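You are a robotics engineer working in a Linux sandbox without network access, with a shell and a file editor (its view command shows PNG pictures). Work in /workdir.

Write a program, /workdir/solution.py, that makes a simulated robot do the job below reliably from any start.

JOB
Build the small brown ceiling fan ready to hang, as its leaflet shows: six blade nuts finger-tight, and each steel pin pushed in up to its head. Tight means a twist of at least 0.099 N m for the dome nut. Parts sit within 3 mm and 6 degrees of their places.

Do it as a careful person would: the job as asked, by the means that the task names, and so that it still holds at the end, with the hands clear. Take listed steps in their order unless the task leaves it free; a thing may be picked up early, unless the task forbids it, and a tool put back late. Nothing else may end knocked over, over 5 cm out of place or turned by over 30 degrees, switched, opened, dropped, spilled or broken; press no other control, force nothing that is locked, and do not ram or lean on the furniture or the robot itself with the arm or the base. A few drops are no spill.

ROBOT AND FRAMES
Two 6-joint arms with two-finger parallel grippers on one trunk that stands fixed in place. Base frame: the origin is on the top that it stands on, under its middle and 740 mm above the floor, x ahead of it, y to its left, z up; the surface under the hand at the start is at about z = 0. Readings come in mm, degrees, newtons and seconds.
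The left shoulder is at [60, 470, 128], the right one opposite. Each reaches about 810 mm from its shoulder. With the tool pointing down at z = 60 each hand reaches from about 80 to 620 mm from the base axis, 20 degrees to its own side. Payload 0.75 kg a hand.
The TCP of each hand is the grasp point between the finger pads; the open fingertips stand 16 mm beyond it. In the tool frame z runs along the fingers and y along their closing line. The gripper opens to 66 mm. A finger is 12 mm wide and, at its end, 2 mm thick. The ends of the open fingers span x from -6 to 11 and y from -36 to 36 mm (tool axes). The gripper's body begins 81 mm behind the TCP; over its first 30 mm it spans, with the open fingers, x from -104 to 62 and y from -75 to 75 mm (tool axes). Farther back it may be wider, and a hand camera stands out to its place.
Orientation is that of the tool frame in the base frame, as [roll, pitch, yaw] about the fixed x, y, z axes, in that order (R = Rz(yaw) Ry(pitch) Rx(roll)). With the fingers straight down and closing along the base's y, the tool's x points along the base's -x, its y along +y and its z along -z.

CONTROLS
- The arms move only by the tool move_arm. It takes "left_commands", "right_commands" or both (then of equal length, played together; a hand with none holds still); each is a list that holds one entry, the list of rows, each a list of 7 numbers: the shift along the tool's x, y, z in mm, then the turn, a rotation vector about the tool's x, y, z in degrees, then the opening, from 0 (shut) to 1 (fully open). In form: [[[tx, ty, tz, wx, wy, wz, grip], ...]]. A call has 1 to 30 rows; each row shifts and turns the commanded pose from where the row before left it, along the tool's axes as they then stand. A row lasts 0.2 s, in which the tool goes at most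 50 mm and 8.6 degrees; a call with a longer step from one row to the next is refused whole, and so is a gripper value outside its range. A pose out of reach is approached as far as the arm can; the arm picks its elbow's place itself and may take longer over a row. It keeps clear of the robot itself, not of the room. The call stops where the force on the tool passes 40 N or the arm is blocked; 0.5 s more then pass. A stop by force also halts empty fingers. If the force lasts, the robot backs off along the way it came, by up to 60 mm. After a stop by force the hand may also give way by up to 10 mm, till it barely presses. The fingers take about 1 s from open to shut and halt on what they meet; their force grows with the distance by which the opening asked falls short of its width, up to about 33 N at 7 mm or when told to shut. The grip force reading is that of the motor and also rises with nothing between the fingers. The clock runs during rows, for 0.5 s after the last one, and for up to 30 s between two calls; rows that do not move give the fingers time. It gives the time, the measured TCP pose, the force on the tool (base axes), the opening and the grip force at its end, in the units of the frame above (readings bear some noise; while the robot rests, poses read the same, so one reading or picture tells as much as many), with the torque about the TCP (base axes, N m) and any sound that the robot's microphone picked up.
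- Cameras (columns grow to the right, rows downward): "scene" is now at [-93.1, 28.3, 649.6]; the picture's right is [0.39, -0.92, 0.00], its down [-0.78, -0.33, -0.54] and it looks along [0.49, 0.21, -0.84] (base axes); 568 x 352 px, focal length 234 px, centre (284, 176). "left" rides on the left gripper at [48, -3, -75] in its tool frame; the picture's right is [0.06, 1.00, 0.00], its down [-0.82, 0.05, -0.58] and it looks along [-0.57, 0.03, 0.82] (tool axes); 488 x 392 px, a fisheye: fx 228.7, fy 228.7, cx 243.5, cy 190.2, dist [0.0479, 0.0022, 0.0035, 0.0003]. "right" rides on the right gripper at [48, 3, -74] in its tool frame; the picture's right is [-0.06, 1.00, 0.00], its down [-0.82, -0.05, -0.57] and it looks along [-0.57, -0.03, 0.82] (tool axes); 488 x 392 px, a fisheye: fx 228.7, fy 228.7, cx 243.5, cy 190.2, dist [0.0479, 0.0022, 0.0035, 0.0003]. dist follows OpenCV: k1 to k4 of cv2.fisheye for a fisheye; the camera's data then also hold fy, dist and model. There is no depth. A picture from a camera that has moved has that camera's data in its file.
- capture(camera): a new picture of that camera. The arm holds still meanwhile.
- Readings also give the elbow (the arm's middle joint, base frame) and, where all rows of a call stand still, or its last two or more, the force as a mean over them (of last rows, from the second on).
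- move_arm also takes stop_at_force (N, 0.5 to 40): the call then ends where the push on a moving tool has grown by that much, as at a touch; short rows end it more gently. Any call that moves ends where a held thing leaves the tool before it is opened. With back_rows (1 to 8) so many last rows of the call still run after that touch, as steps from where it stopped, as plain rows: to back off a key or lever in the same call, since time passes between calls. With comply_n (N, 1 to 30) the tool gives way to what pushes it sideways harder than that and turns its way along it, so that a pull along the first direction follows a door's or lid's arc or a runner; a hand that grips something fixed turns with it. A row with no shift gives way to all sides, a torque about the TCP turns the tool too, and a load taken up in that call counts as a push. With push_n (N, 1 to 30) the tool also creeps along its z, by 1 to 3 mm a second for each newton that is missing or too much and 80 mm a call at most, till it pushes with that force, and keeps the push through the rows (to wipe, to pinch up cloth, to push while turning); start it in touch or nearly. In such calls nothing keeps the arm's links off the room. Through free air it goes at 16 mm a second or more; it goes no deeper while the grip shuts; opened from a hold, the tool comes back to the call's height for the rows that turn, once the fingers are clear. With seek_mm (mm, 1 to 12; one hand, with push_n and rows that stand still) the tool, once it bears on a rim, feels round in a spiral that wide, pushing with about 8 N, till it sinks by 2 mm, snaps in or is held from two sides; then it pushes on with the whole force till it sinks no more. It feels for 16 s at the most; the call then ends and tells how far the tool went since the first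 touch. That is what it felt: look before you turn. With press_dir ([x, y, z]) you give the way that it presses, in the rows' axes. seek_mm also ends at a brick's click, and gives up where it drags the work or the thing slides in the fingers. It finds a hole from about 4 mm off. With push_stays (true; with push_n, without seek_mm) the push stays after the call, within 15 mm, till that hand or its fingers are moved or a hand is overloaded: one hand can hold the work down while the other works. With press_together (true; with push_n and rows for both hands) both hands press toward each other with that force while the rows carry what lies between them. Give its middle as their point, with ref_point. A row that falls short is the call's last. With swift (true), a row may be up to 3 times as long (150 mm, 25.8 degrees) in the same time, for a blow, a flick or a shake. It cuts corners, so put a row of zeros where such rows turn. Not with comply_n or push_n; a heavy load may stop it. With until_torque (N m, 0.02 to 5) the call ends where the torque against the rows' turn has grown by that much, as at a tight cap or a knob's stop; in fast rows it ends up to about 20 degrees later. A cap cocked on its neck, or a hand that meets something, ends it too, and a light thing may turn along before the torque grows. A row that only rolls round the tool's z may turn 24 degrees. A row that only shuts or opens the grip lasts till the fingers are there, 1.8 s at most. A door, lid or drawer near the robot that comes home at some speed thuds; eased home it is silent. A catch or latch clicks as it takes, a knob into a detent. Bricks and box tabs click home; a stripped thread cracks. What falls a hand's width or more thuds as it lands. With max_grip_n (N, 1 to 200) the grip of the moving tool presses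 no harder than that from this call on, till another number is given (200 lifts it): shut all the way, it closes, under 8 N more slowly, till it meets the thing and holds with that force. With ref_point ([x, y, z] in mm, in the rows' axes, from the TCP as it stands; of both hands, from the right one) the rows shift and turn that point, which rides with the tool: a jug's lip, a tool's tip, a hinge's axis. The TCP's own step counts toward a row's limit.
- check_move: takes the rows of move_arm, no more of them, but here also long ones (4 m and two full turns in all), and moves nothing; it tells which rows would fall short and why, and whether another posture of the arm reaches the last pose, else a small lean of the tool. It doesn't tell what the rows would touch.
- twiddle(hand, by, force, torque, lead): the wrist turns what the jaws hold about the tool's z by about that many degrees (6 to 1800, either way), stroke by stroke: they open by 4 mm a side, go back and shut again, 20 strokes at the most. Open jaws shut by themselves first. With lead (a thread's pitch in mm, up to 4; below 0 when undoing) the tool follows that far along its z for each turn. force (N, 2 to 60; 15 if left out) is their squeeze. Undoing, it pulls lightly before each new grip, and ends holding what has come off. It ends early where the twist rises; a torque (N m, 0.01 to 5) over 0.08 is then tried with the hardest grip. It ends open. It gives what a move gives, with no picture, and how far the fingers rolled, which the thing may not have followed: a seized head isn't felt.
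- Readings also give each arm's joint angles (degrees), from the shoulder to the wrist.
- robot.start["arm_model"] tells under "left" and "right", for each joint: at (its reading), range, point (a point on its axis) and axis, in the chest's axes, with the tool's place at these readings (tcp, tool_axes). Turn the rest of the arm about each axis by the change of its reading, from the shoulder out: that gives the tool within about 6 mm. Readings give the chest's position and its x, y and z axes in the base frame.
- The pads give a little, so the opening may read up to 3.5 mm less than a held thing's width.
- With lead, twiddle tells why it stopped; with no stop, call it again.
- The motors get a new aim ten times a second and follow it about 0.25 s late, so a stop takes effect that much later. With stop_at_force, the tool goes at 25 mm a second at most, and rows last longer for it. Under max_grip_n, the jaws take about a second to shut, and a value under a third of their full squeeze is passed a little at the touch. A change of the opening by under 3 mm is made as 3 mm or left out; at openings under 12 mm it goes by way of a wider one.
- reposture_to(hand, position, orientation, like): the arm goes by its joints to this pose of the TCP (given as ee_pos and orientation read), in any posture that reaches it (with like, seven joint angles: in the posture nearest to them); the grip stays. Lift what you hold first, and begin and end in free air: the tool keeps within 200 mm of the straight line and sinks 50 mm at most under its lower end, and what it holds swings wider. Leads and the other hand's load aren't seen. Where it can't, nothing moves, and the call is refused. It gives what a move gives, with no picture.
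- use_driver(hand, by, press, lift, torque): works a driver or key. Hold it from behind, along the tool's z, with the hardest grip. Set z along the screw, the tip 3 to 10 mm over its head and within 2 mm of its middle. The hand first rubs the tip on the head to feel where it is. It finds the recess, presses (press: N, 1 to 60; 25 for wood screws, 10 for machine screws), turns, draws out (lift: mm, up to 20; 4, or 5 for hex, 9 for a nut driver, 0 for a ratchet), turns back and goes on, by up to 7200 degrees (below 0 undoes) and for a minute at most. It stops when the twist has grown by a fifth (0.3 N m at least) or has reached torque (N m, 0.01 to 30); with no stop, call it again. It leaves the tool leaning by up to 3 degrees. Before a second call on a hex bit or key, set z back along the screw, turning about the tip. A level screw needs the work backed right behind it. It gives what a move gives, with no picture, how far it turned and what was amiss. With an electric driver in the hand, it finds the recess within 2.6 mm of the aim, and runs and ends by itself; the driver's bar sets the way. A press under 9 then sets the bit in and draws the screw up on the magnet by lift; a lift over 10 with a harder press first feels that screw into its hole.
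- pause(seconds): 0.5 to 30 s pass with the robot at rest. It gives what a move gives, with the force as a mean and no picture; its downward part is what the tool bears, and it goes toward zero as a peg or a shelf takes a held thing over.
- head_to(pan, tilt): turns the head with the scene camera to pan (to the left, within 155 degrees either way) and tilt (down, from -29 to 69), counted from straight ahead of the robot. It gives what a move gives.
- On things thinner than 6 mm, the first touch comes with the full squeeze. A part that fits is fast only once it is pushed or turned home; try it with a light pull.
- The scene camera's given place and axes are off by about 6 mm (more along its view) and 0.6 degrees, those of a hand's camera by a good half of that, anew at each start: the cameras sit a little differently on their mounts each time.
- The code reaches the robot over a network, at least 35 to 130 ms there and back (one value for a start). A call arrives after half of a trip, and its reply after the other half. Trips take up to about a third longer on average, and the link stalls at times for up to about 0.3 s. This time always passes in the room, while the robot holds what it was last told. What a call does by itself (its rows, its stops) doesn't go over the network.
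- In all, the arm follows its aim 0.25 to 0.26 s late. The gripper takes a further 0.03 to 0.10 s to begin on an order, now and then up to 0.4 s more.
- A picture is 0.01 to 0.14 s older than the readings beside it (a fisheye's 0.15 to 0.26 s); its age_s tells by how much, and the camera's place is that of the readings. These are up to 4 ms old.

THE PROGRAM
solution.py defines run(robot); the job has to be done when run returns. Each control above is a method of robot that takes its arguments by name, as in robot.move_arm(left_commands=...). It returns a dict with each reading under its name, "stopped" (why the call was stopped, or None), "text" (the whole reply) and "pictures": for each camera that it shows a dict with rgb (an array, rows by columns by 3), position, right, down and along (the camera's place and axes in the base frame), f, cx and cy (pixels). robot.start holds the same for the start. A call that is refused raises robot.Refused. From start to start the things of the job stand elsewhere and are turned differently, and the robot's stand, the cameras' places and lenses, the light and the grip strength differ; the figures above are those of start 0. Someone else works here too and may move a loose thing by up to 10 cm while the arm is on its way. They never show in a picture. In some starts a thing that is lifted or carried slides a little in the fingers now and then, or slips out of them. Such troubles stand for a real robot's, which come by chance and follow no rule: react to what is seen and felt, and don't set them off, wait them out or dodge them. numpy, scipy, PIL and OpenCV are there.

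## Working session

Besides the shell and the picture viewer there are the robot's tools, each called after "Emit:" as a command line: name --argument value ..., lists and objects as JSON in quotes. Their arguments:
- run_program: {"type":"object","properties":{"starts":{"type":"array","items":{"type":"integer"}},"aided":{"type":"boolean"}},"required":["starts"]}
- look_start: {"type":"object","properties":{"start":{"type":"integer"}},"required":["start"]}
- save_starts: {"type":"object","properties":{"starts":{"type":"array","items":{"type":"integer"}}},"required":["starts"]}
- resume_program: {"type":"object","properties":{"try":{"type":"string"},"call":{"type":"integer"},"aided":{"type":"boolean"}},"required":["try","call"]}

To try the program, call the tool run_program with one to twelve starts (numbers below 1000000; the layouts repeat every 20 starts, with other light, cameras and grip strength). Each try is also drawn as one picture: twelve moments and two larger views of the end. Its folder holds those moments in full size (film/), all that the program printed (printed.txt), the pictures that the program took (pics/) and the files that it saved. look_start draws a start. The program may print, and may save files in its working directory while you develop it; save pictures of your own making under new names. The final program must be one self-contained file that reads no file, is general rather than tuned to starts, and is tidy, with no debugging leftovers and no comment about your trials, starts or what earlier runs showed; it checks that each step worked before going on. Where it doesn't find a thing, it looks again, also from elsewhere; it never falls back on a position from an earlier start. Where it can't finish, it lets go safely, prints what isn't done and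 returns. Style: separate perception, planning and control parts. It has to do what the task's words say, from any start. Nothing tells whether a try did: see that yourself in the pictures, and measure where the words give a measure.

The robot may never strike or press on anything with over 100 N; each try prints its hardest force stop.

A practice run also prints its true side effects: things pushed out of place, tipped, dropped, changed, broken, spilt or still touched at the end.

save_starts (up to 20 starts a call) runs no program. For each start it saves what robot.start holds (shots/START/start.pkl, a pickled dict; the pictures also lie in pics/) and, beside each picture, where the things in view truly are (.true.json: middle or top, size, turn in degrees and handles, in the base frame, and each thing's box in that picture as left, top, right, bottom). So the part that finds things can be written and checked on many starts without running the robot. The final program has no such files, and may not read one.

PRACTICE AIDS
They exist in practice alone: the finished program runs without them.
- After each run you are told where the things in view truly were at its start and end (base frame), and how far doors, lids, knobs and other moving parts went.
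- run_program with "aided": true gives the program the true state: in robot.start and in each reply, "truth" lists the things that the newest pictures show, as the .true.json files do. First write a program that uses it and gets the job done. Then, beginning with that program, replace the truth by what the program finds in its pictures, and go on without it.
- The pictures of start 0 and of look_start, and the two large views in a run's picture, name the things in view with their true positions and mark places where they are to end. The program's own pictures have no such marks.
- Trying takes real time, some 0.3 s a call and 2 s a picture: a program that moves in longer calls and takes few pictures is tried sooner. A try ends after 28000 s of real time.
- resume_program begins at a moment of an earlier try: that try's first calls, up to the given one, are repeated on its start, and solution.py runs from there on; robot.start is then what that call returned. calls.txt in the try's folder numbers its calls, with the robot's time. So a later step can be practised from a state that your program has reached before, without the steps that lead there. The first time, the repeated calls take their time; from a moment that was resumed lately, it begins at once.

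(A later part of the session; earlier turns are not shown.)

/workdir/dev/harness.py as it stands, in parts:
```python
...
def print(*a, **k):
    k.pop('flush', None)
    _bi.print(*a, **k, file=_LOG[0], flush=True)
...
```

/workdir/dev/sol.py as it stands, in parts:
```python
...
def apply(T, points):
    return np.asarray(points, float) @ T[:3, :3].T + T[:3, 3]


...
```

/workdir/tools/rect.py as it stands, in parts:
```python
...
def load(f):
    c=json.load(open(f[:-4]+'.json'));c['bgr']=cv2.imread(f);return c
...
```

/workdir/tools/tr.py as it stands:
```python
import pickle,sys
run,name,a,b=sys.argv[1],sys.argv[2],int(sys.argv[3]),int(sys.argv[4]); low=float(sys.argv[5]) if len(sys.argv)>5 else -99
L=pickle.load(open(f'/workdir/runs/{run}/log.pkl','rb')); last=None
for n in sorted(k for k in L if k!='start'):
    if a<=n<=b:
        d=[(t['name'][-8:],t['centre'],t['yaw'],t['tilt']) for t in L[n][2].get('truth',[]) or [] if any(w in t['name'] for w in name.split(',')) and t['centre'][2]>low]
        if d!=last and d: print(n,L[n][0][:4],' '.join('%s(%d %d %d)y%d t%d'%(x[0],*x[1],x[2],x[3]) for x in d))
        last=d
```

```bash
cd /workdir; cat dev/dbg.py; cat tools/tw.py; grep -v "^detect" runs/032_start46/log.txt | sed -n '/> press_home pin#15/,/== done pin#15/p' | grep -E "measure|pinch|see_host|^trouble" | cut -c1-200 | head -60; python tools/tw.py 032_start46 | cut -c1-3000
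```

```text
import sys,pickle,time,glob,json,os;sys.path[:0]=['/workdir/dev']
exec(compile(''.join(open(f).read() for f in sorted(glob.glob('/workdir/src/*.py'))),'/workdir/dev/sol.py','exec'))
open('/workdir/dev/sol.py','w').write(''.join(open(f).read() for f in sorted(glob.glob('/workdir/src/*.py'))))
np.set_printoptions(precision=2,suppress=True,linewidth=200)
NOB=np.zeros((0,3,3))
def draw(view,items=(),s=2,size=None,centre=None,mask=False,text=''):
    H,W=view.rgb.shape[:2];g=-1 if view.dist is not None else 1
    m=view.size/2 if centre is None else view.project(np.array(centre,float));w,h=(W,H) if size is None else (size,size)
    A=np.array([[g*s,0,s*w/2-g*s*m[0]],[0,g*s,s*h/2-g*s*m[1]]],float);src=view.rgb[...,::-1].copy()
    if mask: src[cv2.morphologyEx(view.free,cv2.MORPH_GRADIENT,np.ones((2,2)))>0]=(255,0,255)
    im=cv2.warpAffine(src,A,(int(w*s),int(h*s)),flags=cv2.INTER_CUBIC)
    for it in items:
        o=Outline(view,it[0],it[1],it[3] if len(it)>3 else NOB,2000)
        for p in view.project(apply(it[1],o.local))@A[:,:2].T+A[:,2]: cv2.circle(im,tuple(p.round().astype(int)),0,it[2] if len(it)>2 else (0,255,0),-1)
    cv2.putText(im,str(text),(3,14),0,.45,(0,255,255));return im
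def sheet(ims,cols,out='/workdir/view/a.png'):
    h=max(i.shape[0] for i in ims);w=max(i.shape[1] for i in ims);M=np.zeros((h*-(-len(ims)//cols),w*cols,3),np.uint8)
    for k,i in enumerate(ims): M[k//cols*h:k//cols*h+i.shape[0],k%cols*w:k%cols*w+i.shape[1]]=i
    cv2.imwrite(out,M)
def start(s): return pickle.load(open(f'/workdir/shots/{s}/start.pkl','rb'))
def readpose(r,side): return pose(r[side+'_ee_pos'],Rotation.from_euler('xyz',r[side+'_orientation'],degrees=True).as_matrix())
exec(open('/workdir/dev/harness.py').read())
def ck(run,n=None):
    f=glob.glob(f'/workdir/runs/{run}*')[0] if '_' not in run else f'/workdir/runs/{run}'
    p=sorted(glob.glob(f+'/ck_*.pkl'),key=lambda p:int(p.split('_')[-1][:-4]))[-1] if n is None else f+'/ck_%03d.pkl'%n
    return _load(p,Replayer(f,int(p.split('_')[-1][:-4])))
def views_of(run,job,upto=None):
    R=Replayer(f'/workdir/runs/{run}'); out=[]
    last=dict(R.start)
    for n in R.log:
        if n!='start': last.update({k:v for k,v in R.log[n][2].items() if 'joint' in k or 'width' in k})
        if n!='start' and R.log[n][0]=='capture' and (upto is None or n<=upto):
            r=R.reply(n); side=R.log[n][1]['camera']
            if side=='scene': continue
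            arm=getattr(job,side); pic=r['pictures'][side]; q=arm.chain.solve(given_pose(pic)@inv(arm.calibration.given_mount),arm.chain.angles(last[side+'_joint angles']))
            v=arm.view_of(pic,q,last[side+'_gripper_width']); v.n=n; v.truth=r.get('truth'); v.tool=arm.calibration.tool(q); out.append(v)
    return out
def true_things(run):
    R=Replayer(f'/workdir/runs/{run}'); T={}
    for n in R.log:
        for t in (R.log[n] if n=='start' else R.log[n][2]).get('truth') or []: T[t['name']+str(t['centre'])]=t
    return list(T.values())
import pickle,sys,re
run=sys.argv[1]
L=pickle.load(open(f'/workdir/runs/{run}/log.pkl','rb')); last=None
marks={}
for l in open(f'/workdir/runs/{run}/log.txt'):
    m=re.match(r'> (\w+) .*@(\d+)',l)
    if m and m[1] in ('mount','pinch','insert_pin','insert','reseat','align','take','put'): marks.setdefault(int(m[2]),[]).append(m[1]+(l.split()[2] if m[1]=='mount' else ''))
out=[]
for n in sorted(k for k in L if k!='start'):
    T=L[n][2].get('truth',[]) or []
    d={}
    for t in T:
        x,y,z=t['centre']
        if abs(x-335)<6 and abs(y-150)<6:
            if 'rod' in t['name'] and z<210: d['R']=(t['yaw']+180)%180-90
            if 'shackle' in t['name'] and z<310: d['S']=(t['yaw']+180)%180-90
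            if 'pin' in t['name'] and z>100: d['P%d'%(round(z/5)*5)]=(t['yaw']+90)%180-90
    last=last or {}
    ch={k:v for k,v in d.items() if last.get(k)!=v}
    last.update(d)
    if ch: out.append('%d:'%n+','.join('%s%+d'%kv for kv in ch.items()))
    if n in marks: out.append(('\n' if any('mount' in m for m in marks[n]) else '')+'['+' '.join(marks[n])+']')
print(' '.join(out))
   #310 see_host s0.64 n393 c0.07  moved(tool axes) [ 0.21  0.53 -0.44 -0.13 -0.12  0.27]
> measure pin#15    @310
   #310 measure s0.77 n74 c0.10  moved(tool axes) [-0.63  0.76  0.09  1.35  0.2  -1.2 ]
   #310 measure+far s0.76 n74 c0.10  moved(tool axes) [-0.58  0.77  0.09  1.37  0.23 -1.35]
< measure [ -0.69  -0.8  -14.43  -0.75   1.66  -0.01]
> pinch  180.00 -72.00 5.50 -1.19  @310
< pinch 36.70
   #329 see_host s0.54 n365 c0.10  moved(tool axes) [ 1.39 -5.11  2.89 -6.31 -1.65  2.11]
> measure pin#15    @329
   #329 measure s0.58 n60 c0.17  moved(tool axes) [ 0.73 -0.01  0.22  1.24  0.38 -3.93]
   #329 measure+far s0.60 n60 c0.19  moved(tool axes) [ 0.72  0.35  0.35  1.72  0.36 -3.67]
< measure [ 0.07  0.17 -1.35 -3.42  2.32  0.09]
> pinch  180.00 -72.00 5.50 11.72  @329
< pinch 37.10
   #346 see_host s0.59 n414 c0.05  moved(tool axes) [-0.08  8.68  0.21  9.85  0.33 -3.03]
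> measure pin#15    @346
   #346 measure s0.72 n67 c0.07  moved(tool axes) [-0.96 -0.76 -0.46 -1.03 -0.02  0.21]
   #346 measure+far s0.72 n67 c0.08  moved(tool axes) [-0.97 -0.73 -0.45 -1.03 -0.02  0.21]
< measure [-0.56 -0.8  -0.08 -0.12 -1.04  0.  ]
> pinch  180.00 -72.00 5.50 -15.11  @346
< pinch 36.30
   #364 see_host s0.69 n367 c0.09  moved(tool axes) [ 0.94 -5.39  2.01 -6.29 -0.49  2.01]
> measure pin#15    @364
   #364 measure s0.61 n62 c0.18  moved(tool axes) [ 0.35  0.55  0.26  1.15  0.19 -1.87]
   #364 measure+far s0.61 n62 c0.17  moved(tool axes) [ 0.33  0.7   0.32  1.3   0.18 -1.73]
< measure [ 0.07  0.09 -0.6  -1.43  1.67  0.05]
> pinch  180.00 -72.00 5.50 9.03  @364
< pinch 37.10
   #380 see_host s0.56 n385 c0.07  moved(tool axes) [ 0.35  3.6  -0.32  4.5   0.18 -1.38]
> measure pin#15    @380
   #380 measure s0.70 n66 c0.22  moved(tool axes) [-0.21  1.    0.19  1.31 -0.08  0.21]
   #380 measure+far s0.69 n66 c0.22  moved(tool axes) [-0.04  0.89  0.22  1.21 -0.15  0.49]
< measure [-0.12 -0.21 -0.1   0.61  1.18  0.  ]
> pinch  180.00 -72.00 5.50 -6.37  @380
< pinch 35.90
   #397 see_host s0.72 n302 c0.10  moved(tool axes) [ 1.16 -7.92  0.99 -8.43 -0.67  2.84]
> measure pin#15    @397
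   #397 measure s0.67 n75 c0.13  moved(tool axes) [ 0.08 -1.72 -0.23 -1.02 -0.08  2.49]
   #397 measure+far s0.65 n75 c0.14  moved(tool axes) [ 0.01 -1.67 -0.23 -1.   -0.08  2.49]
< measure [ 0.13  0.44 -0.72  2.07 -1.72  0.02]
> pinch  180.00 -72.00 5.50 14.49  @397
< pinch 36.70
   #413 see_host s0.57 n395 c0.06  moved(tool axes) [ 0.04  4.34 -0.19  5.44  0.26 -1.5 ]
> measure pin#15    @413
   #413 measure s0.77 n68 c0.13  moved(tool axes) [-0.99  0.36 -0.21  0.3   0.02 -0.08]
   #413 measure+far s0.77 n68 c0.13  moved(tool axes) [-0.98  0.35 -0.21  0.3   0.01 -0.07]
< measure [-0.59 -0.86  0.01  0.01  0.31  0.  ]
> pinch  180.00 -72.00 5.50 -6.92  @413
< pinch 36.70
trouble: the pin does not go in up to its head
   #433 see_host s0.60 n384 c0.08  moved(tool axes) [ 0.71 -2.15  0.73 -1.54 -0.25  0.49]
> measure pin#15    @433
   #433 measure s0.67 n67 c0.25  moved(tool axes) [ 0.64  1.01  0.45  1.74  0.09 -0.42]
   #433 measure+far s0.68 n67 c0.25  moved(tool axes) [ 0.61  1.05  0.45  1.74  0.1  -0.45]
< measure [ 0.35  0.54 -0.49  0.13  1.79  0.  ]
   #564 see_host s0.70 n305 c0.18  moved(tool axes) [ 1.24 -3.55  2.82 -5.32 -2.52  1.9 ]
> measure pin#15    @564
   #564 measure s0.77 n53 c0.02  moved(tool axes) [-0.31 -2.89 -1.   -3.08 -0.04 -1.54]
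   #564 measure+far s0.77 n53 c0.03  moved(tool axes) [-0.34 -2.77 -0.96 -2.92 -0.04 -1.5 ]
< measure [-0.55 -0.52 -0.1  -2.3  -2.56  0.  ]

[mountrod#9] [take] [insert align] 87:R+2 
[mountpin#10 take] [insert_pin align] 109:R+1 111:R+2 [pinch] 129:R+1 131:P125+1 132:R+0 133:P125+2 134:P125+3 135:R+3,P125+6 136:R-6,P125-2 137:R-1,P125+4 138:R-2,P125-1 
[mountbell take] [insert align] 163:P125-3 164:R-1,P125-1 165:P125-2 
[mounttrim take] [put] [take] [insert align] 
[mountcup take] [insert align] 242:R-2 
[mountshackle#14 take] [insert align] 267:S-1 
[mountpin#15 take] [insert_pin align] [pinch] 319:P285-3 320:P285+1 322:R-1,P285+0 323:R+2,P285+3,S+3 324:R-1,P285-7,S-7 325:P285-3,S-2 326:P285+0 [pinch] 337:P285-2,S-1 338:S-2 340:R+11,P285+15,S+15 341:R+7,P285+4,S+5 342:R+8,P285+8,S+10 343:P285+10 [pinch] 356:S+9 357:P285+9 358:R+5,P285-1,S-1 359:R-5,P285-12,S-11 360:R-4,P285-7,S-6 361:P285-4 [pinch] 372:P285-5 373:P285-7,S-5 374:R+6,P285+7,S+8 375:R+3,P285-3,S-2 376:P285-1,S+4 377:P285+3 [pinch] 389:P285-5,S+0 390:S-1 391:R+2,P285-6,S-2 392:R-5,P285-16,S-12 393:P285-11,S-9 394:R-6,P285-9 [pinch] 405:S-10 407:R+7,P285+8,S+10 408:R+6,P285-1,S-1 409:P285+4,S+5 410:P285+7 [pinch] 423:S+4 424:P285+5 425:P285+4,S+3 426:R-1,P285-7,S-8 427:P285-4,S-3 428:P285+0,S-2 
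[mountpin#15] 
[mountreel#16 take] [insert align] 449:P285+2 450:P285+1 451:P285-3 454:P285+0 [align] 464:P285-2 466:P285-1 467:P285+0 
[mountpin#17 take] [insert_pin align] 496:P285+5 498:P285+7 499:P285+9,S-1 500:S+0 502:P285+12 503:P285+2 504:P285+9 506:P285+6,S-1 507:P285+0 [pinch] 517:P285-4,S-2 518:P285-7,S-3 521:P285-8 522:P285-11 523:P285-12 524:P285-1 [pinch] 534:P285-9,S-4 535:R-2,P285-6,S-6 536:P285-11 537:S-7,P320+0 538:P285-5,P320-7 [pinch] 547:P320-6 548:P320-7 551:P320-4 552:S-8,P325+0 553:R-3,P320+0 554:R+4,S+4,P320+13 555:R-4,S-5,P320+4 556:R-1,S-1,P320+7 557:P320+0 560:P285+1 
[mountpin#15] [pinch] 578:P285+2,S+0,P320-1 579:P320+0 580:P320+1 581:R+6,P285+10,S+8,P320+9 582:R+4,P285+0,S-2,P320-1 583:P285+6,S+3,P320+4 584:P285+5,P320+3 [pinch] 596:P285+3 597:P320+4 598:P285+1,S+2,P320+8 599:P285-2,S+1,P320+6 600:R-3,P285-11,S-10,P320-3 601:P285-6,S-5,P320+1 602:P285-3,P320-5 [pinch] 612:P285-5 613:P285-6,P320-4 614:R-4,S-6,P320-3 615:R+4,P285+7,S+7,P320+10 616:R+2,P285-3,S-3,P320+1 617:P285+0,S+2,P320+7 618:P285+2,P320+2 
[mountpin#17]
```

```bash
cd /workdir; cat > tools/sh.py <<'EOF'
import pickle,sys,re,glob,numpy as np
from scipy.spatial.transform import Rotation
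for run in sys.argv[1:]:
    L=pickle.load(open(f'/workdir/runs/{run}/log.pkl','rb')); ctx=''; j=''; out=[]
    for l in open(f'/workdir/runs/{run}/log.txt'):
        m=re.match(r'> (\w+) (.*)@(\d+)',l)
        if m and m[1]=='mount': j=m[2].strip()
        if m and m[1] in ('press_home','align','inspect'): ctx=m[1]
        m=re.match(r'\s+#(\d+) see_host s([\d.]+) n(\d+) c([-\d.]+).*\[(.*)\]',l)
        if m and j in ('pin#15','pin#17','reel#16'):
            n=int(m[1]); d=np.array(m[5].split(),float); k=n
            while 'left_orientation' not in L[k][2]: k-=1
            R=Rotation.from_euler('xyz',L[k][2]['left_orientation'],degrees=True)
            tw=R.apply(d[3:])[2]
            T=[t for t in L[n][2].get('truth',[]) if 'shackle' in t['name']]
            tr=(T[0]['yaw']+180)%180-90 if T else np.nan
            out.append('%s %s #%d s%s %.1f/%+.0f'%(j,ctx[:5],n,m[2],tw,tr)+(' <<<' if abs(tw-tr)>2.5 else ''))
    print(run); print('\n'.join('   '+o for o in out))
EOF
python tools/sh.py 032_start46 032_start48 032_start49 032_start50 032_start51 | paste - - - | column -t -s$'\t' | cut -c1-200
```

```text
bash: column: command not found
```

```bash
cd /workdir; grep -v "^detect" runs/032_start51/log.txt | sed -n '/> press_home pin#15/,/> mount reel/p' | cut -c1-200 | head -30;  grep -v "^detect" runs/032_start51/log.txt | sed -n '/< feed_pin True/,$p' | sed -n '/> press_home pin#17/,$p' | cut -c1-200 | head -120; python tools/tr.py 032_start51 pin 335 356 200 | cut -c1-200
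```

```text
> press_home pin#15  @334
   #338 see_fan s0.81 n431 c0.74  moved(tool axes) [-0.73  1.   -0.3   0.22 -0.08 -0.12]
   #338 see_host s0.81 n393 c0.14  moved(tool axes) [-0.71  2.21 -0.29  1.74  0.   -0.39]
> measure pin#15    @338
   #338 measure s0.88 n74 c0.13  moved(tool axes) [-1.23  0.99 -0.4  -0.8   0.02 -0.09]
< measure [ -0.83  -1.05 -12.43  -0.34  -0.73  -0.  ]
> pinch  180.00 -72.00 5.50 -3.57  @338
   settle 2 calls -> 0.48
   settle 1 calls -> 0.41
< pinch 27.60
   #354 see_fan s0.83 n434 c0.74  moved(tool axes) [-0.14 -0.29  0.6  -0.14 -0.01  0.05]
   #354 see_host s0.81 n393 c0.15  moved(tool axes) [-0.27 -2.54 -0.45 -2.56 -0.31  0.86]
> measure pin#15    @354
   #354 measure s0.51 n85 c0.14  moved(tool axes) [ 1.62 -2.7  -0.31 -0.93  0.34 -3.18]
   #354 measure+far s0.87 n71 c0.08  moved(tool axes) [-1.24 13.08  1.15  0.04 -0.08  0.72]
< measure [-0.62 -0.62 -0.86  0.71 -0.18  0.  ]
< press_home True
< mount True
     truth steel pin [335.0, 151.0, 285.0] yaw 177.0 tilt 90
== done pin#15  call 354  t 532  cpu 42  wall {'reposture_to': 1, 'move_arm': 451, 'capture': 113}
> mount reel#16  @354
> press_home pin#15  @586
   #590 see_fan s0.84 n434 c0.75  moved(tool axes) [-0.3  -0.17 -0.04 -0.06 -0.04  0.02]
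   #590 see_host s0.78 n333 c0.26  moved(tool axes) [-0.33 -0.12 -0.55 -0.3  -0.13  0.1 ]
> measure pin#15    @590
   #590 measure s0.78 n67 c0.14  moved(tool axes) [ 0.53 -4.49 -0.35 -4.95  0.05 -0.43]
   #590 measure+far s0.78 n67 c0.14  moved(tool axes) [ 0.54 -4.51 -0.35 -4.98  0.05 -0.4 ]
< measure [ 0.24  0.49 -0.32 -1.94 -4.57  0.01]
< press_home False
< mount False
> press_home pin#17  @421
   #423 see_fan s0.90 n192 c0.87  moved(tool axes) [-0.54  0.13 -0.07 -0.01  0.07 -0.6 ]
   #423 see_host s0.88 n211 c0.56  moved(tool axes) [ 0.43 -0.3  -1.03 -0.45 -0.89  2.61]
> measure pin#17    @423
   #423 measure s0.89 n91 c0.61  moved(tool axes) [ 0.66 -7.45 -1.24 -0.56  0.04 -0.43]
< measure [  0.23  -0.06 -21.09  -0.63   0.32  -0.  ]
> reseat pin#17 [  0.23  -0.06 -21.09  -0.63   0.32  -0.  ] 10.00  @423
> take left pin(337,166,322) lean30/h-89  @423
   settle 1 calls -> 0.40
trouble: the pin is not where it was
> withdraw left  @430
> search pin [337.93 166.98 322.1 ]  @432
> call_right_arm   @472
> true_heading right [ 289.35 -267.35    8.25]  @486
   #488 true_heading s0.85 n499 c0.71  moved(tool axes) [-2.05 -1.12  0.23  0.37  0.16  0.49]
> confirm pin    @490
> call_right_arm   @490
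> call_right_arm   @493
> call_right_arm   @495
> confirm pin    @497
> call_right_arm   @497
> call_right_arm   @502
> call_right_arm   @504
> mount pin#17  @509
> press_home pin#17  @509
   #511 see_fan s0.92 n194 c0.84  moved(tool axes) [ 0.08 -0.38 -0.   -0.17 -0.13  0.6 ]
   #511 see_host s0.77 n233 c0.52  moved(tool axes) [ 2.16 -1.69 -0.4  -1.45 -1.58  6.13]
> measure pin#17    @511
   #511 measure s0.92 n93 c0.66  moved(tool axes) [ 0.15 -1.12 -0.47 -1.44 -0.29  1.06]
< measure [  0.6   -0.17 -21.16  -1.87  -0.38   0.02]
> reseat pin#17 [  0.6   -0.17 -21.16  -1.87  -0.38   0.02] 10.00  @511
> take left pin(338,166,322) lean31/h-91  @511
   settle 1 calls -> 0.29
trouble: the pin is not where it was
> withdraw left  @518
> mount pin#17  @520
> press_home pin#17  @520
   #522 see_fan s0.92 n194 c0.84  moved(tool axes) [ 0.12 -0.23 -0.01  0.04  0.07 -0.56]
   #522 see_host s0.85 n218 c0.51  moved(tool axes) [ 1.07 -2.71 -0.98 -1.81 -0.76  4.26]
> measure pin#17    @522
   #522 measure s0.92 n93 c0.68  moved(tool axes) [ 0.24 -0.92 -0.48 -1.17 -0.   -0.95]
< measure [  0.62  -0.27 -21.23  -3.18  -0.21  -0.02]
> reseat pin#17 [  0.62  -0.27 -21.23  -3.18  -0.21  -0.02] 10.00  @522
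> take left pin(338,167,322) lean33/h-90  @522
   settle 3 calls -> 0.71
trouble: the pin is not where it was
> withdraw left  @531
> mount pin#17  @533
> press_home pin#17  @533
   #535 see_fan s0.91 n195 c0.85  moved(tool axes) [ 0.13 -0.7   0.07 -0.09 -0.06  0.21]
   #535 see_host s0.85 n224 c0.53  moved(tool axes) [ 0.68 -0.25 -0.96 -0.34 -1.15 -1.19]
> measure pin#17    @535
   #535 measure s0.90 n93 c0.64  moved(tool axes) [ 0.2  -1.79 -0.8  -2.2   0.07 -0.23]
< measure [  0.75  -0.41 -20.93  -5.39  -0.15  -0.01]
> pinch  180.00 -10.00 5.50 0.28  @535
   settle 1 calls -> 0.87
   settle 2 calls -> 0.68
   #547 move_arm: stopped in row 1 (left hand): the held thing left the tool; the commanded pose is now the measured one
< pinch 27.60
   #552 see_fan s0.94 n197 c0.83  moved(tool axes) [ 0.26 -0.64  0.07  0.    0.07 -0.24]
   #552 see_host s0.80 n240 c0.47  moved(tool axes) [ 1.68 -0.26 -0.66 -0.22 -1.48  2.3 ]
> measure pin#17    @552
   #552 measure s0.90 n89 c0.67  moved(tool axes) [ 0.59  1.39  0.05 -0.43  0.12 -1.65]
< measure [  0.18  -0.25 -18.83  -3.92   1.32  -0.1 ]
> pinch  180.00 -10.00 4.00 2.82  @552
   settle 0 calls -> 0.82
   settle 4 calls -> 0.83
< pinch 51.40
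   #566 see_fan s0.93 n190 c0.87  moved(tool axes) [-0.18  0.67 -0.13 -0.09  0.02 -0.31]
   #566 see_host s0.84 n228 c0.60  moved(tool axes) [ 0.68 -0.99  0.01 -1.03 -0.79  4.29]
> measure pin#17    @566
   #566 measure s0.42 n97 c-0.02  moved(tool axes) [ 1.36  0.15  0.51  1.42  0.59 -4.11]
   #566 measure+far s0.92 n79 c0.64  moved(tool axes) [-0.95  8.62  0.09 -0.43  0.14 -1.98]
< measure [ -0.58   0.52 -13.19  -3.96   1.36  -0.09]
> pinch  180.00 -10.00 5.50 3.24  @566
   settle 0 calls -> 0.72
   settle 4 calls -> 1.10
< pinch 37.80
   #586 see_fan s0.94 n193 c0.84  moved(tool axes) [ 0.16 -0.94  0.1  -0.09 -0.08  0.39]
   #586 see_host s0.74 n241 c0.54  moved(tool axes) [ 0.76  0.06 -0.71  0.1  -0.86  1.39]
> measure pin#17    @586
   #586 measure s0.90 n60 c0.43  moved(tool axes) [-0.26 -1.24 -0.35 -0.59 -0.01 -0.04]
< measure [-0.39  0.1  -0.11 -0.59  0.34  0.  ]
< press_home True
< mount True
     truth steel pin [335.0, 151.0, 285.0] yaw -179.0 tilt 90
     truth steel pin [335.0, 150.0, 320.0] yaw 0.0 tilt 90
== done pin#17  call 586  t 987  cpu 86  wall {'reposture_to': 2, 'move_arm': 754, 'capture': 166}
> check_pins pin#15 pin#17  @586
> mount pin#15  @586
> press_home pin#15  @586
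   #590 see_fan s0.84 n434 c0.75  moved(tool axes) [-0.3  -0.17 -0.04 -0.06 -0.04  0.02]
   #590 see_host s0.78 n333 c0.26  moved(tool axes) [-0.33 -0.12 -0.55 -0.3  -0.13  0.1 ]
> measure pin#15    @590
   #590 measure s0.78 n67 c0.14  moved(tool axes) [ 0.53 -4.49 -0.35 -4.95  0.05 -0.43]
   #590 measure+far s0.78 n67 c0.14  moved(tool axes) [ 0.54 -4.51 -0.35 -4.98  0.05 -0.4 ]
< measure [ 0.24  0.49 -0.32 -1.94 -4.57  0.01]
< press_home False
< mount False
     truth steel pin [335.0, 151.0, 285.0] yaw -179.0 tilt 90
     truth steel pin [335.0, 150.0, 320.0] yaw 0.0 tilt 90
== done pin#15  call 590  t 994  cpu 86  wall {'reposture_to': 2, 'move_arm': 758, 'capture': 167}
FINISHED
     truth down rod [335.0, 150.0, 205.0] yaw -89.0 tilt 0
     truth bell canopy [335.0, 149.0, 131.0] yaw -40.0 tilt 0
     truth trim ring [335.0, 150.0, 170.0] yaw -110.0 tilt 0
     truth cup canopy [335.0, 149.0, 203.0] yaw -66.0 tilt 0
     truth shackle [335.0, 150.0, 303.0] yaw -91.0 tilt 0
     truth steel pin [335.0, 151.0, 285.0] yaw -179.0 tilt 90
     truth rubber reel [335.0, 149.0, 321.0] yaw -1.0 tilt 90
     truth steel pin [335.0, 150.0, 320.0] yaw 0.0 tilt 90
     truth studded fan motor [335.0, 150.0, 84.0] yaw -90.0 tilt 0
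maxrss 296 calls 592 t 1001.9 cpu 87 {'reposture_to': 2, 'move_arm': 761, 'capture': 167}
335 move teel pin(335 162 286)y129 t93
345 move teel pin(335 162 286)y139 t93
346 move teel pin(335 157 286)y173 t92
347 move teel pin(335 152 285)y-178 t90
348 move teel pin(335 149 285)y-177 t90
349 move teel pin(337 149 286)y178 t90
350 move teel pin(337 152 286)y174 t90
351 move teel pin(337 153 286)y173 t91
352 move teel pin(335 151 285)y177 t90
```

```bash
cd /workdir; python tools/sh.py 032_start46 032_start48 032_start49 032_start50 032_start51 | paste - - - | cut -c1-200; python - <<'EOF'
import pickle
L=pickle.load(open('runs/032_start51/log.pkl','rb'))
for n in list(range(412,432))+list(range(511,520))+list(range(535,552)):
    name,k,r=L[n]
    print(n,name,r.get('left_ee_pos'),r.get('left_gripper_width'),r.get('left_grip_force'),r.get('stopped'),{a:b for a,b in k.items() if 'commands' not in a and a!='like'},[ (t['centre'],t['tilt']) for t in r.get('truth',[]) if 'pin' in t['name'] and t['centre'][2]>300])
EOF
```

```text
032_start46	   pin#15 align #287 s0.76 0.1/-1	   pin#15 press #310 s0.64 -0.2/-1
   pin#15 press #329 s0.54 -6.6/-2 <<<	   pin#15 press #346 s0.59 10.3/+10	   pin#15 press #364 s0.69 -6.6/-6
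   pin#15 press #380 s0.56 4.7/+4	   pin#15 press #397 s0.72 -8.9/-9	   pin#15 press #413 s0.57 5.6/+5
   pin#15 press #433 s0.60 -1.6/-2	   reel#16 align #446 s0.88 -0.8/-2	   reel#16 align #456 s0.92 -2.5/-2
   reel#16 inspe #472 s0.78 -1.8/-2	   pin#17 align #487 s0.90 -2.6/-2	   pin#17 press #510 s0.72 -1.7/-1
   pin#17 press #527 s0.70 -4.2/-3	   pin#17 press #541 s0.79 -7.4/-7	   pin#17 press #560 s0.78 -1.9/-1
   pin#15 press #564 s0.70 -5.6/-1 <<<	   pin#15 press #587 s0.63 3.8/+3	   pin#15 press #605 s0.78 -5.7/-5
   pin#15 press #621 s0.68 3.5/+2	   pin#17 press #625 s0.79 1.5/+2	032_start48
   pin#15 align #295 s0.88 -1.8/-1	   pin#15 press #314 s0.76 -0.6/-1	   pin#15 press #333 s0.81 -7.3/-7
   pin#15 press #351 s0.79 5.6/+5	   pin#15 press #367 s0.75 0.3/+0	   reel#16 align #385 s1.00 -0.5/+0
   reel#16 inspe #400 s0.87 -0.2/+0	   pin#17 align #416 s0.91 -1.2/+0	   pin#17 press #446 s0.94 5.7/+6
   pin#17 press #464 s0.93 -2.4/-2	   pin#15 press #469 s0.77 -1.2/-2	032_start49
   pin#15 align #300 s0.80 5.0/+1 <<<	   pin#15 press #326 s0.71 1.3/+1	   pin#15 press #344 s0.69 -1.7/-3
   reel#16 align #362 s0.92 -2.8/-3	   reel#16 inspe #377 s0.88 -1.9/-2	   pin#17 align #454 s0.81 1.1/-2 <<<
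   pin#17 align #486 s0.85 5.8/-1 <<<	   pin#17 press #508 s0.93 -1.5/-1	   pin#17 press #524 s0.91 -1.4/-1
   pin#15 press #528 s0.76 -0.2/-1	032_start50	   pin#15 align #262 s0.86 -0.3/-1
   pin#15 press #291 s0.81 0.2/+0	   pin#15 press #309 s0.80 -1.0/-2	   reel#16 align #323 s0.98 -0.4/-2
   reel#16 inspe #342 s0.87 -0.7/-1	   pin#17 align #356 s0.93 -2.4/-1	   pin#17 press #379 s0.89 1.4/+1
   pin#17 press #395 s0.94 -1.1/-1	   pin#15 press #399 s0.81 -0.4/-1	032_start51
   pin#15 align #317 s0.73 4.1/+2	   pin#15 press #338 s0.81 1.8/+2	   pin#15 press #354 s0.81 -2.7/-3
   reel#16 align #368 s0.97 0.6/-3 <<<	   reel#16 align #370 s0.83 -4.5/-3	   reel#16 inspe #386 s0.84 -3.6/-3
   pin#17 align #398 s0.80 5.3/-3 <<<	   pin#17 press #423 s0.88 -2.7/-2	   pin#17 press #511 s0.77 -6.4/-6
   pin#17 press #522 s0.85 -4.6/-4	   pin#17 press #535 s0.85 1.0/+1	   pin#17 press #552 s0.80 -2.5/-2
   pin#17 press #566 s0.84 -4.5/-3	   pin#17 press #586 s0.74 -1.4/-1	   pin#15 press #590 s0.78 -0.3/-1
412 capture None None None None {'camera': 'left'} [([335.0, 175.0, 322.0], 87)]
413 move_arm [335.8, 203.9, 333.5] 11.5 32.9 None {} [([335.0, 178.0, 322.0], 87)]
414 move_arm [337.2, 200.9, 335.6] 11.5 32.6 None {} [([336.0, 175.0, 324.0], 87)]
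415 move_arm [336.8, 198.5, 332.9] 11.5 32.6 None {} [([336.0, 172.0, 321.0], 87)]
416 move_arm [335.9, 194.4, 334.9] 11.5 33.6 None {} [([335.0, 168.0, 323.0], 87)]
417 capture None None None None {'camera': 'left'} [([335.0, 168.0, 323.0], 87)]
418 move_arm [336.0, 196.6, 334.4] 11.5 33.1 None {} [([335.0, 170.0, 322.0], 87)]
419 move_arm [335.5, 196.9, 334.0] 11.5 32.7 None {} [([334.0, 171.0, 322.0], 87)]
420 move_arm [335.1, 197.2, 333.9] 22.4 0.0 None {} [([335.0, 172.0, 318.0], 106)]
421 move_arm [332.1, 219.4, 371.1] 22.4 0.0 None {} [([335.0, 172.0, 318.0], 106)]
422 move_arm [320.8, 169.8, 383.7] 66.1 0.0 None {} [([335.0, 172.0, 318.0], 106)]
423 capture None None None None {'camera': 'left'} [([335.0, 172.0, 318.0], 106)]
424 move_arm [335.2, 220.5, 374.5] 22.4 0.1 None {} [([335.0, 172.0, 318.0], 106)]
425 move_arm [336.1, 208.9, 353.7] 22.4 0.0 None {} [([335.0, 172.0, 318.0], 106)]
426 move_arm [336.6, 200.2, 336.1] 22.4 0.1 None {} [([335.0, 172.0, 318.0], 106)]
427 move_arm [335.9, 199.5, 336.0] 22.4 0.0 None {} [([335.0, 172.0, 318.0], 106)]
428 move_arm [335.9, 197.5, 330.8] 22.4 0.0 None {} [([335.0, 172.0, 318.0], 106)]
429 move_arm [335.9, 197.7, 330.6] 0.0 23.3 None {'max_grip_n': 200} [([336.0, 170.0, 318.0], 109)]
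430 move_arm [335.8, 197.7, 330.7] 23.1 0.1 None {} [([343.0, 169.0, 318.0], 108)]
431 move_arm [335.7, 197.7, 330.7] 23.1 0.0 None {} [([342.0, 170.0, 318.0], 108)]
511 capture None None None None {'camera': 'left'} [([337.0, 172.0, 318.0], 106)]
512 move_arm [338.5, 221.4, 372.3] 22.8 0.0 None {} [([337.0, 172.0, 318.0], 106)]
513 move_arm [337.0, 210.0, 350.4] 22.8 0.0 None {} [([337.0, 172.0, 318.0], 106)]
514 move_arm [337.6, 200.6, 335.2] 22.8 0.1 None {} [([337.0, 172.0, 318.0], 106)]
515 move_arm [336.9, 199.7, 335.7] 22.8 0.1 None {} [([337.0, 172.0, 318.0], 106)]
516 move_arm [337.2, 196.7, 331.5] 22.8 0.1 None {} [([337.0, 172.0, 318.0], 106)]
517 move_arm [336.8, 196.5, 331.8] 0.0 25.7 None {'max_grip_n': 200} [([336.0, 172.0, 318.0], 109)]
518 move_arm [336.6, 196.2, 331.5] 23.1 0.2 None {} [([336.0, 172.0, 318.0], 107)]
519 move_arm [334.6, 195.7, 330.1] 23.1 0.0 None {} [([336.0, 172.0, 318.0], 107)]
535 capture None None None None {'camera': 'left'} [([334.0, 172.0, 318.0], 106)]
536 move_arm [327.4, 172.5, 346.6] 66.1 0.0 None {} [([334.0, 172.0, 318.0], 106)]
537 move_arm [327.5, 172.2, 346.4] 66.1 0.0 None {} [([334.0, 172.0, 318.0], 106)]
538 move_arm [329.2, 170.1, 336.1] 66.1 0.1 None {} [([334.0, 172.0, 318.0], 106)]
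539 move_arm [329.0, 170.1, 338.0] 66.1 0.1 None {} [([334.0, 172.0, 318.0], 106)]
540 move_arm [329.7, 170.9, 337.9] 66.1 0.1 None {} [([334.0, 172.0, 318.0], 106)]
541 move_arm [329.0, 170.2, 337.9] 59.1 0.1 None {'max_grip_n': 200} [([334.0, 172.0, 318.0], 106)]
542 move_arm [327.9, 169.1, 338.2] 53.9 0.1 None {'max_grip_n': 200} [([335.0, 173.0, 318.0], 108)]
543 move_arm [328.5, 166.5, 337.8] 49.0 0.1 None {'max_grip_n': 200} [([335.0, 173.0, 318.0], 108)]
544 move_arm [328.5, 162.3, 339.4] 44.1 0.0 None {'max_grip_n': 200} [([335.0, 173.0, 318.0], 108)]
545 move_arm [329.4, 161.4, 339.7] 38.8 0.1 None {'max_grip_n': 200} [([335.0, 173.0, 318.0], 108)]
546 move_arm [329.2, 161.5, 337.0] 33.9 0.1 None {'max_grip_n': 200} [([336.0, 175.0, 318.0], 109)]
547 move_arm [328.7, 162.0, 338.1] 27.6 30.4 stopped in row 1 (left hand): the held thing left the tool; the commanded pose is now the measured one {} [([336.0, 175.0, 319.0], 103)]
548 move_arm [328.7, 162.0, 338.1] 45.5 0.0 None {} [([335.0, 169.0, 319.0], 102)]
549 move_arm [321.8, 169.2, 383.3] 45.5 0.0 None {} [([335.0, 169.0, 319.0], 102)]
550 reposture_to [323.3, 167.9, 382.2] 45.5 0.1 None {'hand': 'left', 'position': [322.419408205926, 168.34416877578326, 387.83976395263534], 'orientation': [172.03602386983087, -10.098360208646994, 1.7581300140171905]} [([335.0, 169.0, 319.0], 102)]
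551 move_arm [324.6, 169.2, 380.3] 65.5 0.1 None {} [([335.0, 169.0, 319.0], 102)]
```

```bash
cd /workdir; grep -n "PIN_LENGTH\b.*=" src/b_parts.py; sed -n 60,180p src/b_parts.py; grep -v "^detect" runs/032_start51/log.txt | sed -n '/> insert_pin left pin#17/,/> press_home/p' | cut -c1-200 | head -60; python tools/tr.py 032_start51 pin,shackle,reel 398 422 300 | cut -c1-200
```

```text
11:PLATE, ROD_LENGTH, PIN_LENGTH = 6.4, 190.0, 38.0
102:    lumps = [drum((6.25, -9.5), (6.25, 0), sides=8), drum((3, 0), (3, PIN_LENGTH), sides=6)]
    height = STUD_TOP - DECK
    stud = lathe([(0, 0), (3.75, 0), (3.75, height - 1), (2.75, height), (0, height)], STEEL, 12)
    for seat in stud_pairs():
        for y in (-STUD_SIDE, STUD_SIDE):
            mesh += stud.at(seat @ shift(y=y))
            lumps.append(apply(seat @ shift(y=y), drum((3.75, 0), (3.75, height), sides=8)))
    return Kind("motor", BROWN, mesh, lumps, drum((80, DECK), (55, 74), (25, 90), sides=9), 120)


def make_blade():
    plate = brick((-11.8, 14), (-33, 33), (0, PLATE))
    neck = mirrored([(12, 10.5, 0), (12, 10.5, 5), (25.5, 10.5, 16.5), (59, 10.5, 16.5), (104, 10.5, 6.6),
                     (104, 10.5, 0)])
    rim = [(60, 30), (70, 36), (209, 40), (225, 34), (232, 12)]
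    vane = mirrored([(x, y, z) for x, y in rim for z in (0, 1)] + [(62, 10, 5.5), (228, 10, 5.5)])
    mesh = hull(plate, BROWN) + hull(neck, BROWN) + hull(vane, BROWN)
    for side in (-1, 1):
        mesh += hole(4.1, SHADE).at(shift(0, side * STUD_SIDE, PLATE))
        mesh += mark([(x, 6 * side + y, 5.5) for x, y in ((125, -1.35), (212, -1.35), (212, 1.35), (125, 1.35))],
                     EZ, BRASS)
    core = mirrored([(0, 12, 4), (0, 29, 4), (25, 4, 9), (45, 4, 9)] + [(x, 26, 2) for x in range(75, 226, 30)])
    return Kind("blade", BROWN, mesh, [plate, neck, vane], core, 360)


def make_nut():
    dome = [(6.25 * np.cos(a), 8.75 + 6.25 * np.sin(a)) for a in np.linspace(0, np.pi / 2, 7)]
    mesh = lathe([(0, 0), (7.5, 0), (7.5, 8.7), (0, 8.7)], BRASS, 6) + lathe([(0, 8.7)] + dome, BRASS, 16)
    return Kind("nut", BRASS, mesh, [drum((7.5, 0), (7.5, 8.7), (3.5, 15), sides=8)],
                drum((3, 5), (2, 10), sides=3), 60)


def make_rod():
    mesh = lathe([(0, 0), (14, 0), (14, 36), (10, 36), (10, ROD_LENGTH - 1.5), (8.5, ROD_LENGTH), (0, ROD_LENGTH)],
                 BROWN) + cross_hole(ROD_HOLES[0], 14) + cross_hole(ROD_HOLES[1], 10, STEEL)
    return Kind("rod", BROWN, mesh, [drum((14, 0), (14, 36)), drum((10, 36), (10, ROD_LENGTH))],
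                [(0, 0, z) for z in range(10, 190, 17)], 180)


def make_pin():
    """The pin's origin is under its head, and z runs to its point."""
    mesh = lathe([(0, -9.5), (5.4, -9.5), (6.25, -8.65), (6.25, 0), (3, 0), (3, 34.7), (0.8, PIN_LENGTH),
                  (0, PIN_LENGTH)], STEEL, 16)
    lumps = [drum((6.25, -9.5), (6.25, 0), sides=8), drum((3, 0), (3, PIN_LENGTH), sides=6)]
    return Kind("pin", STEEL, mesh, lumps, [(0, 0, z) for z in (-7, -5, -3, 5, 13, 21, 29)])


def make_bell():
    mesh = lathe([(42, 0), (45, 0), (33, 43), (17, 52), (17, 66), (11, 66), (11, 49), (31, 41), (42, 0)], BROWN)
    return Kind("bell canopy", BROWN, mesh, [drum((45, 0), (33, 43), (17, 52)), drum((17, 52), (17, 66))],
                drum((36, 14), (29, 40), (15, 58), sides=6))


def make_ring():
    mesh = lathe([(11, 0), (18, 0), (18, 12), (11, 12), (11, 0)], CREAM).plain()
    face = mark(drum((18.05, 0), sides=32), EZ, CREAM) + mark(drum((11.03, 0), sides=32)[::-1], EZ, CREAM)
    mesh += face.at(shift(z=12)) + face.at(turn(x=180))
    return Kind("trim ring", CREAM, mesh, [drum((18, 0), (18, 12))], drum((14.5, 10), sides=8))


def make_cup():
    mesh = lathe([(11, 0), (17, 0), (17, 12), (44, 38.6), (44, 54), (41, 54), (41, 39), (14.6, 13.6), (11, 13.6),
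                  (11, 0)], BROWN)
    return Kind("cup canopy", BROWN, mesh, [drum((17, 0), (17, 12)), drum((17, 12), (44, 38.6), (44, 54))],
                drum((38, 48), (24, 26), sides=8))


def make_shackle():
    mesh = lathe([(0, 0), (14, 0), (14, 29.5), (0, 29.5)], STEEL) + cross_hole(SHACKLE_HOLES[0], 14)
    for side in (-1, 1):
        mesh += box((-12, 12), (10.5 * side, 14 * side), (29, 61), STEEL)
        slope = hull(mirrored([(side * x, 14, z) for x, z in ((0, 29), (14, 29), (14, 42), (0, 31))]), STEEL)
        mesh += slope.keep(lambda p: abs(p[:, 0]) > 1)
        for y in (-14, 10.5):
            mesh += hole(3.2, SHADE).at(shift(0, side * y, SHACKLE_HOLES[1]) @ turn(x=90 * side))
    lumps = [drum((14, 0), (14, 29)), brick((-14, 14), (-14, 14), (29, 42)), brick((-12, 12), (-14, 14), (42, 61))]
    return Kind("shackle", STEEL, mesh, lumps, drum((7, 34), (9, 46), (11, 58), sides=4), 180, 0.7)


def make_reel():
    half = [(4.3, 9.5), (13, 9.5), (15, 8.2), (15, 6), (11, 2.2)]
    profile = [(r, -z) for r, z in half] + half[::-1] + [(4.3, -9.5)]
    return Kind("reel", BLACK, lathe(profile, BLACK, 24), [drum((15, -9.5), (15, 9.5))],
                drum((8, -4), (8, 4), sides=4))


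MOTOR, BLADE, NUT, ROD, PIN = make_motor(), make_blade(), make_nut(), make_rod(), make_pin()
BELL, RING, CUP, SHACKLE, REEL = make_bell(), make_ring(), make_cup(), make_shackle(), make_reel()

KIT = {BLADE: 3, ROD: 1, BELL: 1, CUP: 1, RING: 1, REEL: 1, PIN: 3, NUT: 6, SHACKLE: 1}

# The ways in which each part may rest: its pose over the table, the turn that repeats it, and the lumps of its holder
RESTS = {kind: [(np.eye(4), kind.period, [])] for kind in (MOTOR, BLADE, BELL, CUP, RING, SHACKLE, NUT)}
RESTS[ROD] = [(shift(z=10), 180, [Lump(brick((-23, 23), (-23, 23), (0, 10))), Lump(drum((7, 10), (7, 38)))])]
RESTS[PIN] = [(shift(z=14.3) @ turn(x=90), 360,
               [Lump(brick((-22, 22), (-40, 11), (0, 8))), Lump(brick((-6.5, 6.5), (-31, -6), (8, 14.5)))])]
RESTS[REEL] = [(shift(z=23) @ turn(x=90), 180, [Lump(brick((-19, 19), (-16, 16), (0, 13)))])]

# The further ways in which a part may lie after a fall
FALLS = {kind: [(shift(z=z) @ turn(*angles), period, []) for z, angles, period in ways] for kind, ways in {
    ROD: [(0, (0, 0), 180), (14.9, (91.5, 0), 360)], PIN: [(6.22, (95.35, 0), 360)],
    REEL: [(9.5, (0, 0), 0), (15, (90, 0), 180)], SHACKLE: [(14, (90, 0), 360), (14, (0, 90), 360)],
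    NUT: [(6.5, (90, 0), 360)], RING: [(18, (90, 0), 180)], CUP: [(13.9, (55, 0), 360)]}.items()}


def bare_rests(kind):
    """The poses in which a part rests without a holder, the best for taking it up first."""
    return [T for T, _, holder in RESTS[kind] + FALLS.get(kind, []) if not holder]


# A finger's sections along the tool's z: z, x from and to, y from and to (beyond half the opening)
FINGER = np.array([(16, -1, 9.8, 0, 2), (0, -6.6, 12.5, 1.4, 9), (-38, -20, 20, 5, 27), (-53, -26, 29, 6.5, 35),
                   (-62, -24, 26, 2, 40), (-79, -20, 20, 0, 42)], float)
FINGER_EDGES = np.array([(9.6, -0.15, 15.8), (-0.8, -0.15, 16), (-26, 6.7, -54.9), (18.3, 6.1, -38.2),
                         (21, 28.9, -45.2)])
HAND_BODY = [brick((-18, 18), (-76, 76), (-103, -79)), brick((18, 62), (-23, 23), (-100, -78)),
             brick((-106, -18), (-23, 23), (-138, -98)), drum((38, -103), (38, -200), sides=10)]


def finger_corners(width, side):
    return np.array([(x, side * (y + width / 2), z) for z, x0, x1, y0, y1 in FINGER
                     for x, y in ((x0, y0), (x1, y0), (x1, y1), (x0, y1))]).reshape(-1, 4, 3)
> insert_pin left pin#17 shackle(335,148,302)   @395
> align left pin#17 shackle(335,148,302)   @395
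   #398 see_held s0.53 n81 c0.20  moved(tool axes) [ 0.21  0.03 -0.42  0.07 -0.21 -0.06]
   #398 see_held+far s0.54 n82 c0.22  moved(tool axes) [ 0.49  0.08 -0.95  0.04 -0.36 -0.02]
   #398 see_fan s0.81 n313 c0.76  moved(tool axes) [-0.67  2.36  0.01 -0.01 -0.13  0.32]
   #398 see_host s0.80 n120 c0.12  moved(tool axes) [ 5.9  -5.6  -1.84 -2.58 -2.63 -4.51]
   settle 0 calls -> 0.41
   #401 see_rocking s0.54 n268 c0.23  moved(tool axes) [-4.71 -2.05  2.51 -0.27 -0.16 -0.43]
   rocking [-1.64  2.18  2.82 -0.16 -0.01  0.51]
     truth shackle [334.0, 150.0, 303.0] yaw -93.0 tilt 0
> feed_pin left      @401
> advance left  [0.01 1.   0.  ] 31.50  @401
< advance 31.98
   @402  tool [337.76 208.1  337.38] width 11.5 gripF 32.7 F [-4.0, 2.3, -4.1] Tq [0.05, 0.13, -0.04] bias [ 0.02  0.56 -0.63  0.09 -0.03  0.14]
   #403 see_rocking s0.59 n292 c0.30  moved(tool axes) [ 5.23  1.56 -0.12  0.51 -1.8   0.67]
   rocking [-0.97  3.74  2.05 -1.95  0.07 -0.35]
     truth shackle [334.0, 150.0, 303.0] yaw -93.0 tilt 0
   #407 see_rocking s0.73 n300 c0.31  moved(tool axes) [-4.97  1.12  3.23  0.18  1.24  0.22]
   rocking [-0.68 -6.71  1.55  1.08  0.05  0.23]
     truth shackle [335.0, 144.0, 303.0] yaw -93.0 tilt 4
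> advance left  [0.01 1.   0.  ] 29.12  @407
< advance 28.82
   @408  tool [340.6  204.83 336.11] width 11.5 gripF 32.7 F [4.2, -2.2, 1.1] Tq [-0.02, -0.14, 0.1] bias [ 0.02  0.56 -0.63  0.09 -0.03  0.14]
   #412 see_rocking s0.60 n306 c0.18  moved(tool axes) [-1.23  1.49  0.31  0.41  1.26  0.51]
   rocking [-0.65 -2.01  2.2   1.11  0.1  -0.14]
     truth shackle [335.0, 150.0, 303.0] yaw -94.0 tilt 0
> advance left  [0.01 1.   0.  ] 22.10  @412
< advance 21.44
   @413  tool [337.65 197.51 336.67] width 11.5 gripF 32.9 F [5.8, -3.2, 2.9] Tq [-0.05, -0.09, 0.04] bias [ 0.02  0.56 -0.63  0.09 -0.03  0.14]
   #417 see_rocking s0.64 n308 c0.24  moved(tool axes) [-0.11  0.59  2.24  0.5  -0.08  1.29]
   rocking [-1.92 -2.07  0.99 -0.23 -0.23 -0.86]
     truth shackle [334.0, 148.0, 303.0] yaw -94.0 tilt 3
> advance left  [0.01 1.   0.  ] 15.13  @417
< advance 14.11
   @418  tool [337.71 190.19 337.6 ] width 11.5 gripF 33.1 F [5.2, -3.9, 2.7] Tq [-0.02, -0.14, 0.07] bias [ 0.02  0.56 -0.63  0.09 -0.03  0.14]
< feed_pin True
> press_home pin#17  @421
398 capt shackle(334 150 303)y-93 t0 ber reel(334 151 321)y-3 t90 teel pin(333 205 317)y36 t90
399 move shackle(334 150 303)y-93 t0 ber reel(334 151 321)y-3 t90 teel pin(334 204 324)y21 t90
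400 move shackle(334 150 303)y-93 t0 ber reel(334 151 321)y-3 t90 teel pin(334 197 323)y32 t90
402 move shackle(334 150 303)y-93 t0 ber reel(334 151 321)y-3 t90 teel pin(334 188 324)y33 t90
403 capt shackle(334 150 303)y-93 t0 ber reel(334 151 321)y-3 t90 teel pin(335 188 324)y33 t90
404 move shackle(335 148 303)y-93 t1 ber reel(334 148 321)y-6 t89 teel pin(337 185 326)y14 t90
405 move shackle(334 144 303)y-93 t2 ber reel(333 144 321)y-10 t88 teel pin(336 182 324)y18 t90
406 move shackle(335 144 303)y-93 t4 ber reel(335 143 322)y-17 t86 teel pin(337 178 323)y1 t90
407 capt shackle(335 144 303)y-93 t4 ber reel(335 143 322)y-17 t86 teel pin(337 178 323)y0 t90
408 move shackle(335 151 303)y-95 t1 ber reel(335 151 321)y-6 t90 teel pin(337 185 322)y-20 t90
409 move shackle(333 148 304)y-95 t2 ber reel(333 148 322)y-11 t88 teel pin(335 182 325)y-74 t86
410 move shackle(335 149 303)y-94 t0 ber reel(335 149 321)y-6 t90 teel pin(336 178 322)y-71 t87
411 move shackle(335 150 303)y-94 t0 ber reel(334 150 321)y-4 t90 teel pin(335 175 322)y-66 t87
413 move shackle(334 150 303)y-93 t0 ber reel(334 151 321)y-3 t90 teel pin(335 178 322)y-64 t87
414 move shackle(335 149 303)y-93 t2 ber reel(335 149 322)y-12 t88 teel pin(336 175 324)y-66 t87
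415 move shackle(335 150 303)y-94 t0 ber reel(335 150 321)y-5 t90 teel pin(336 172 321)y-67 t87
416 move shackle(334 148 303)y-94 t3 ber reel(334 147 321)y-14 t87 teel pin(335 168 323)y-65 t87
418 move shackle(335 150 303)y-93 t1 ber reel(334 150 321)y-7 t89 teel pin(335 170 322)y-62 t87
419 move shackle(334 150 303)y-92 t0 ber reel(334 150 321)y-3 t90 teel pin(334 171 322)y-61 t87
420 move shackle(334 150 303)y-92 t0 ber reel(335 151 323)y-2 t90 teel pin(335 172 318)y45 t106
```

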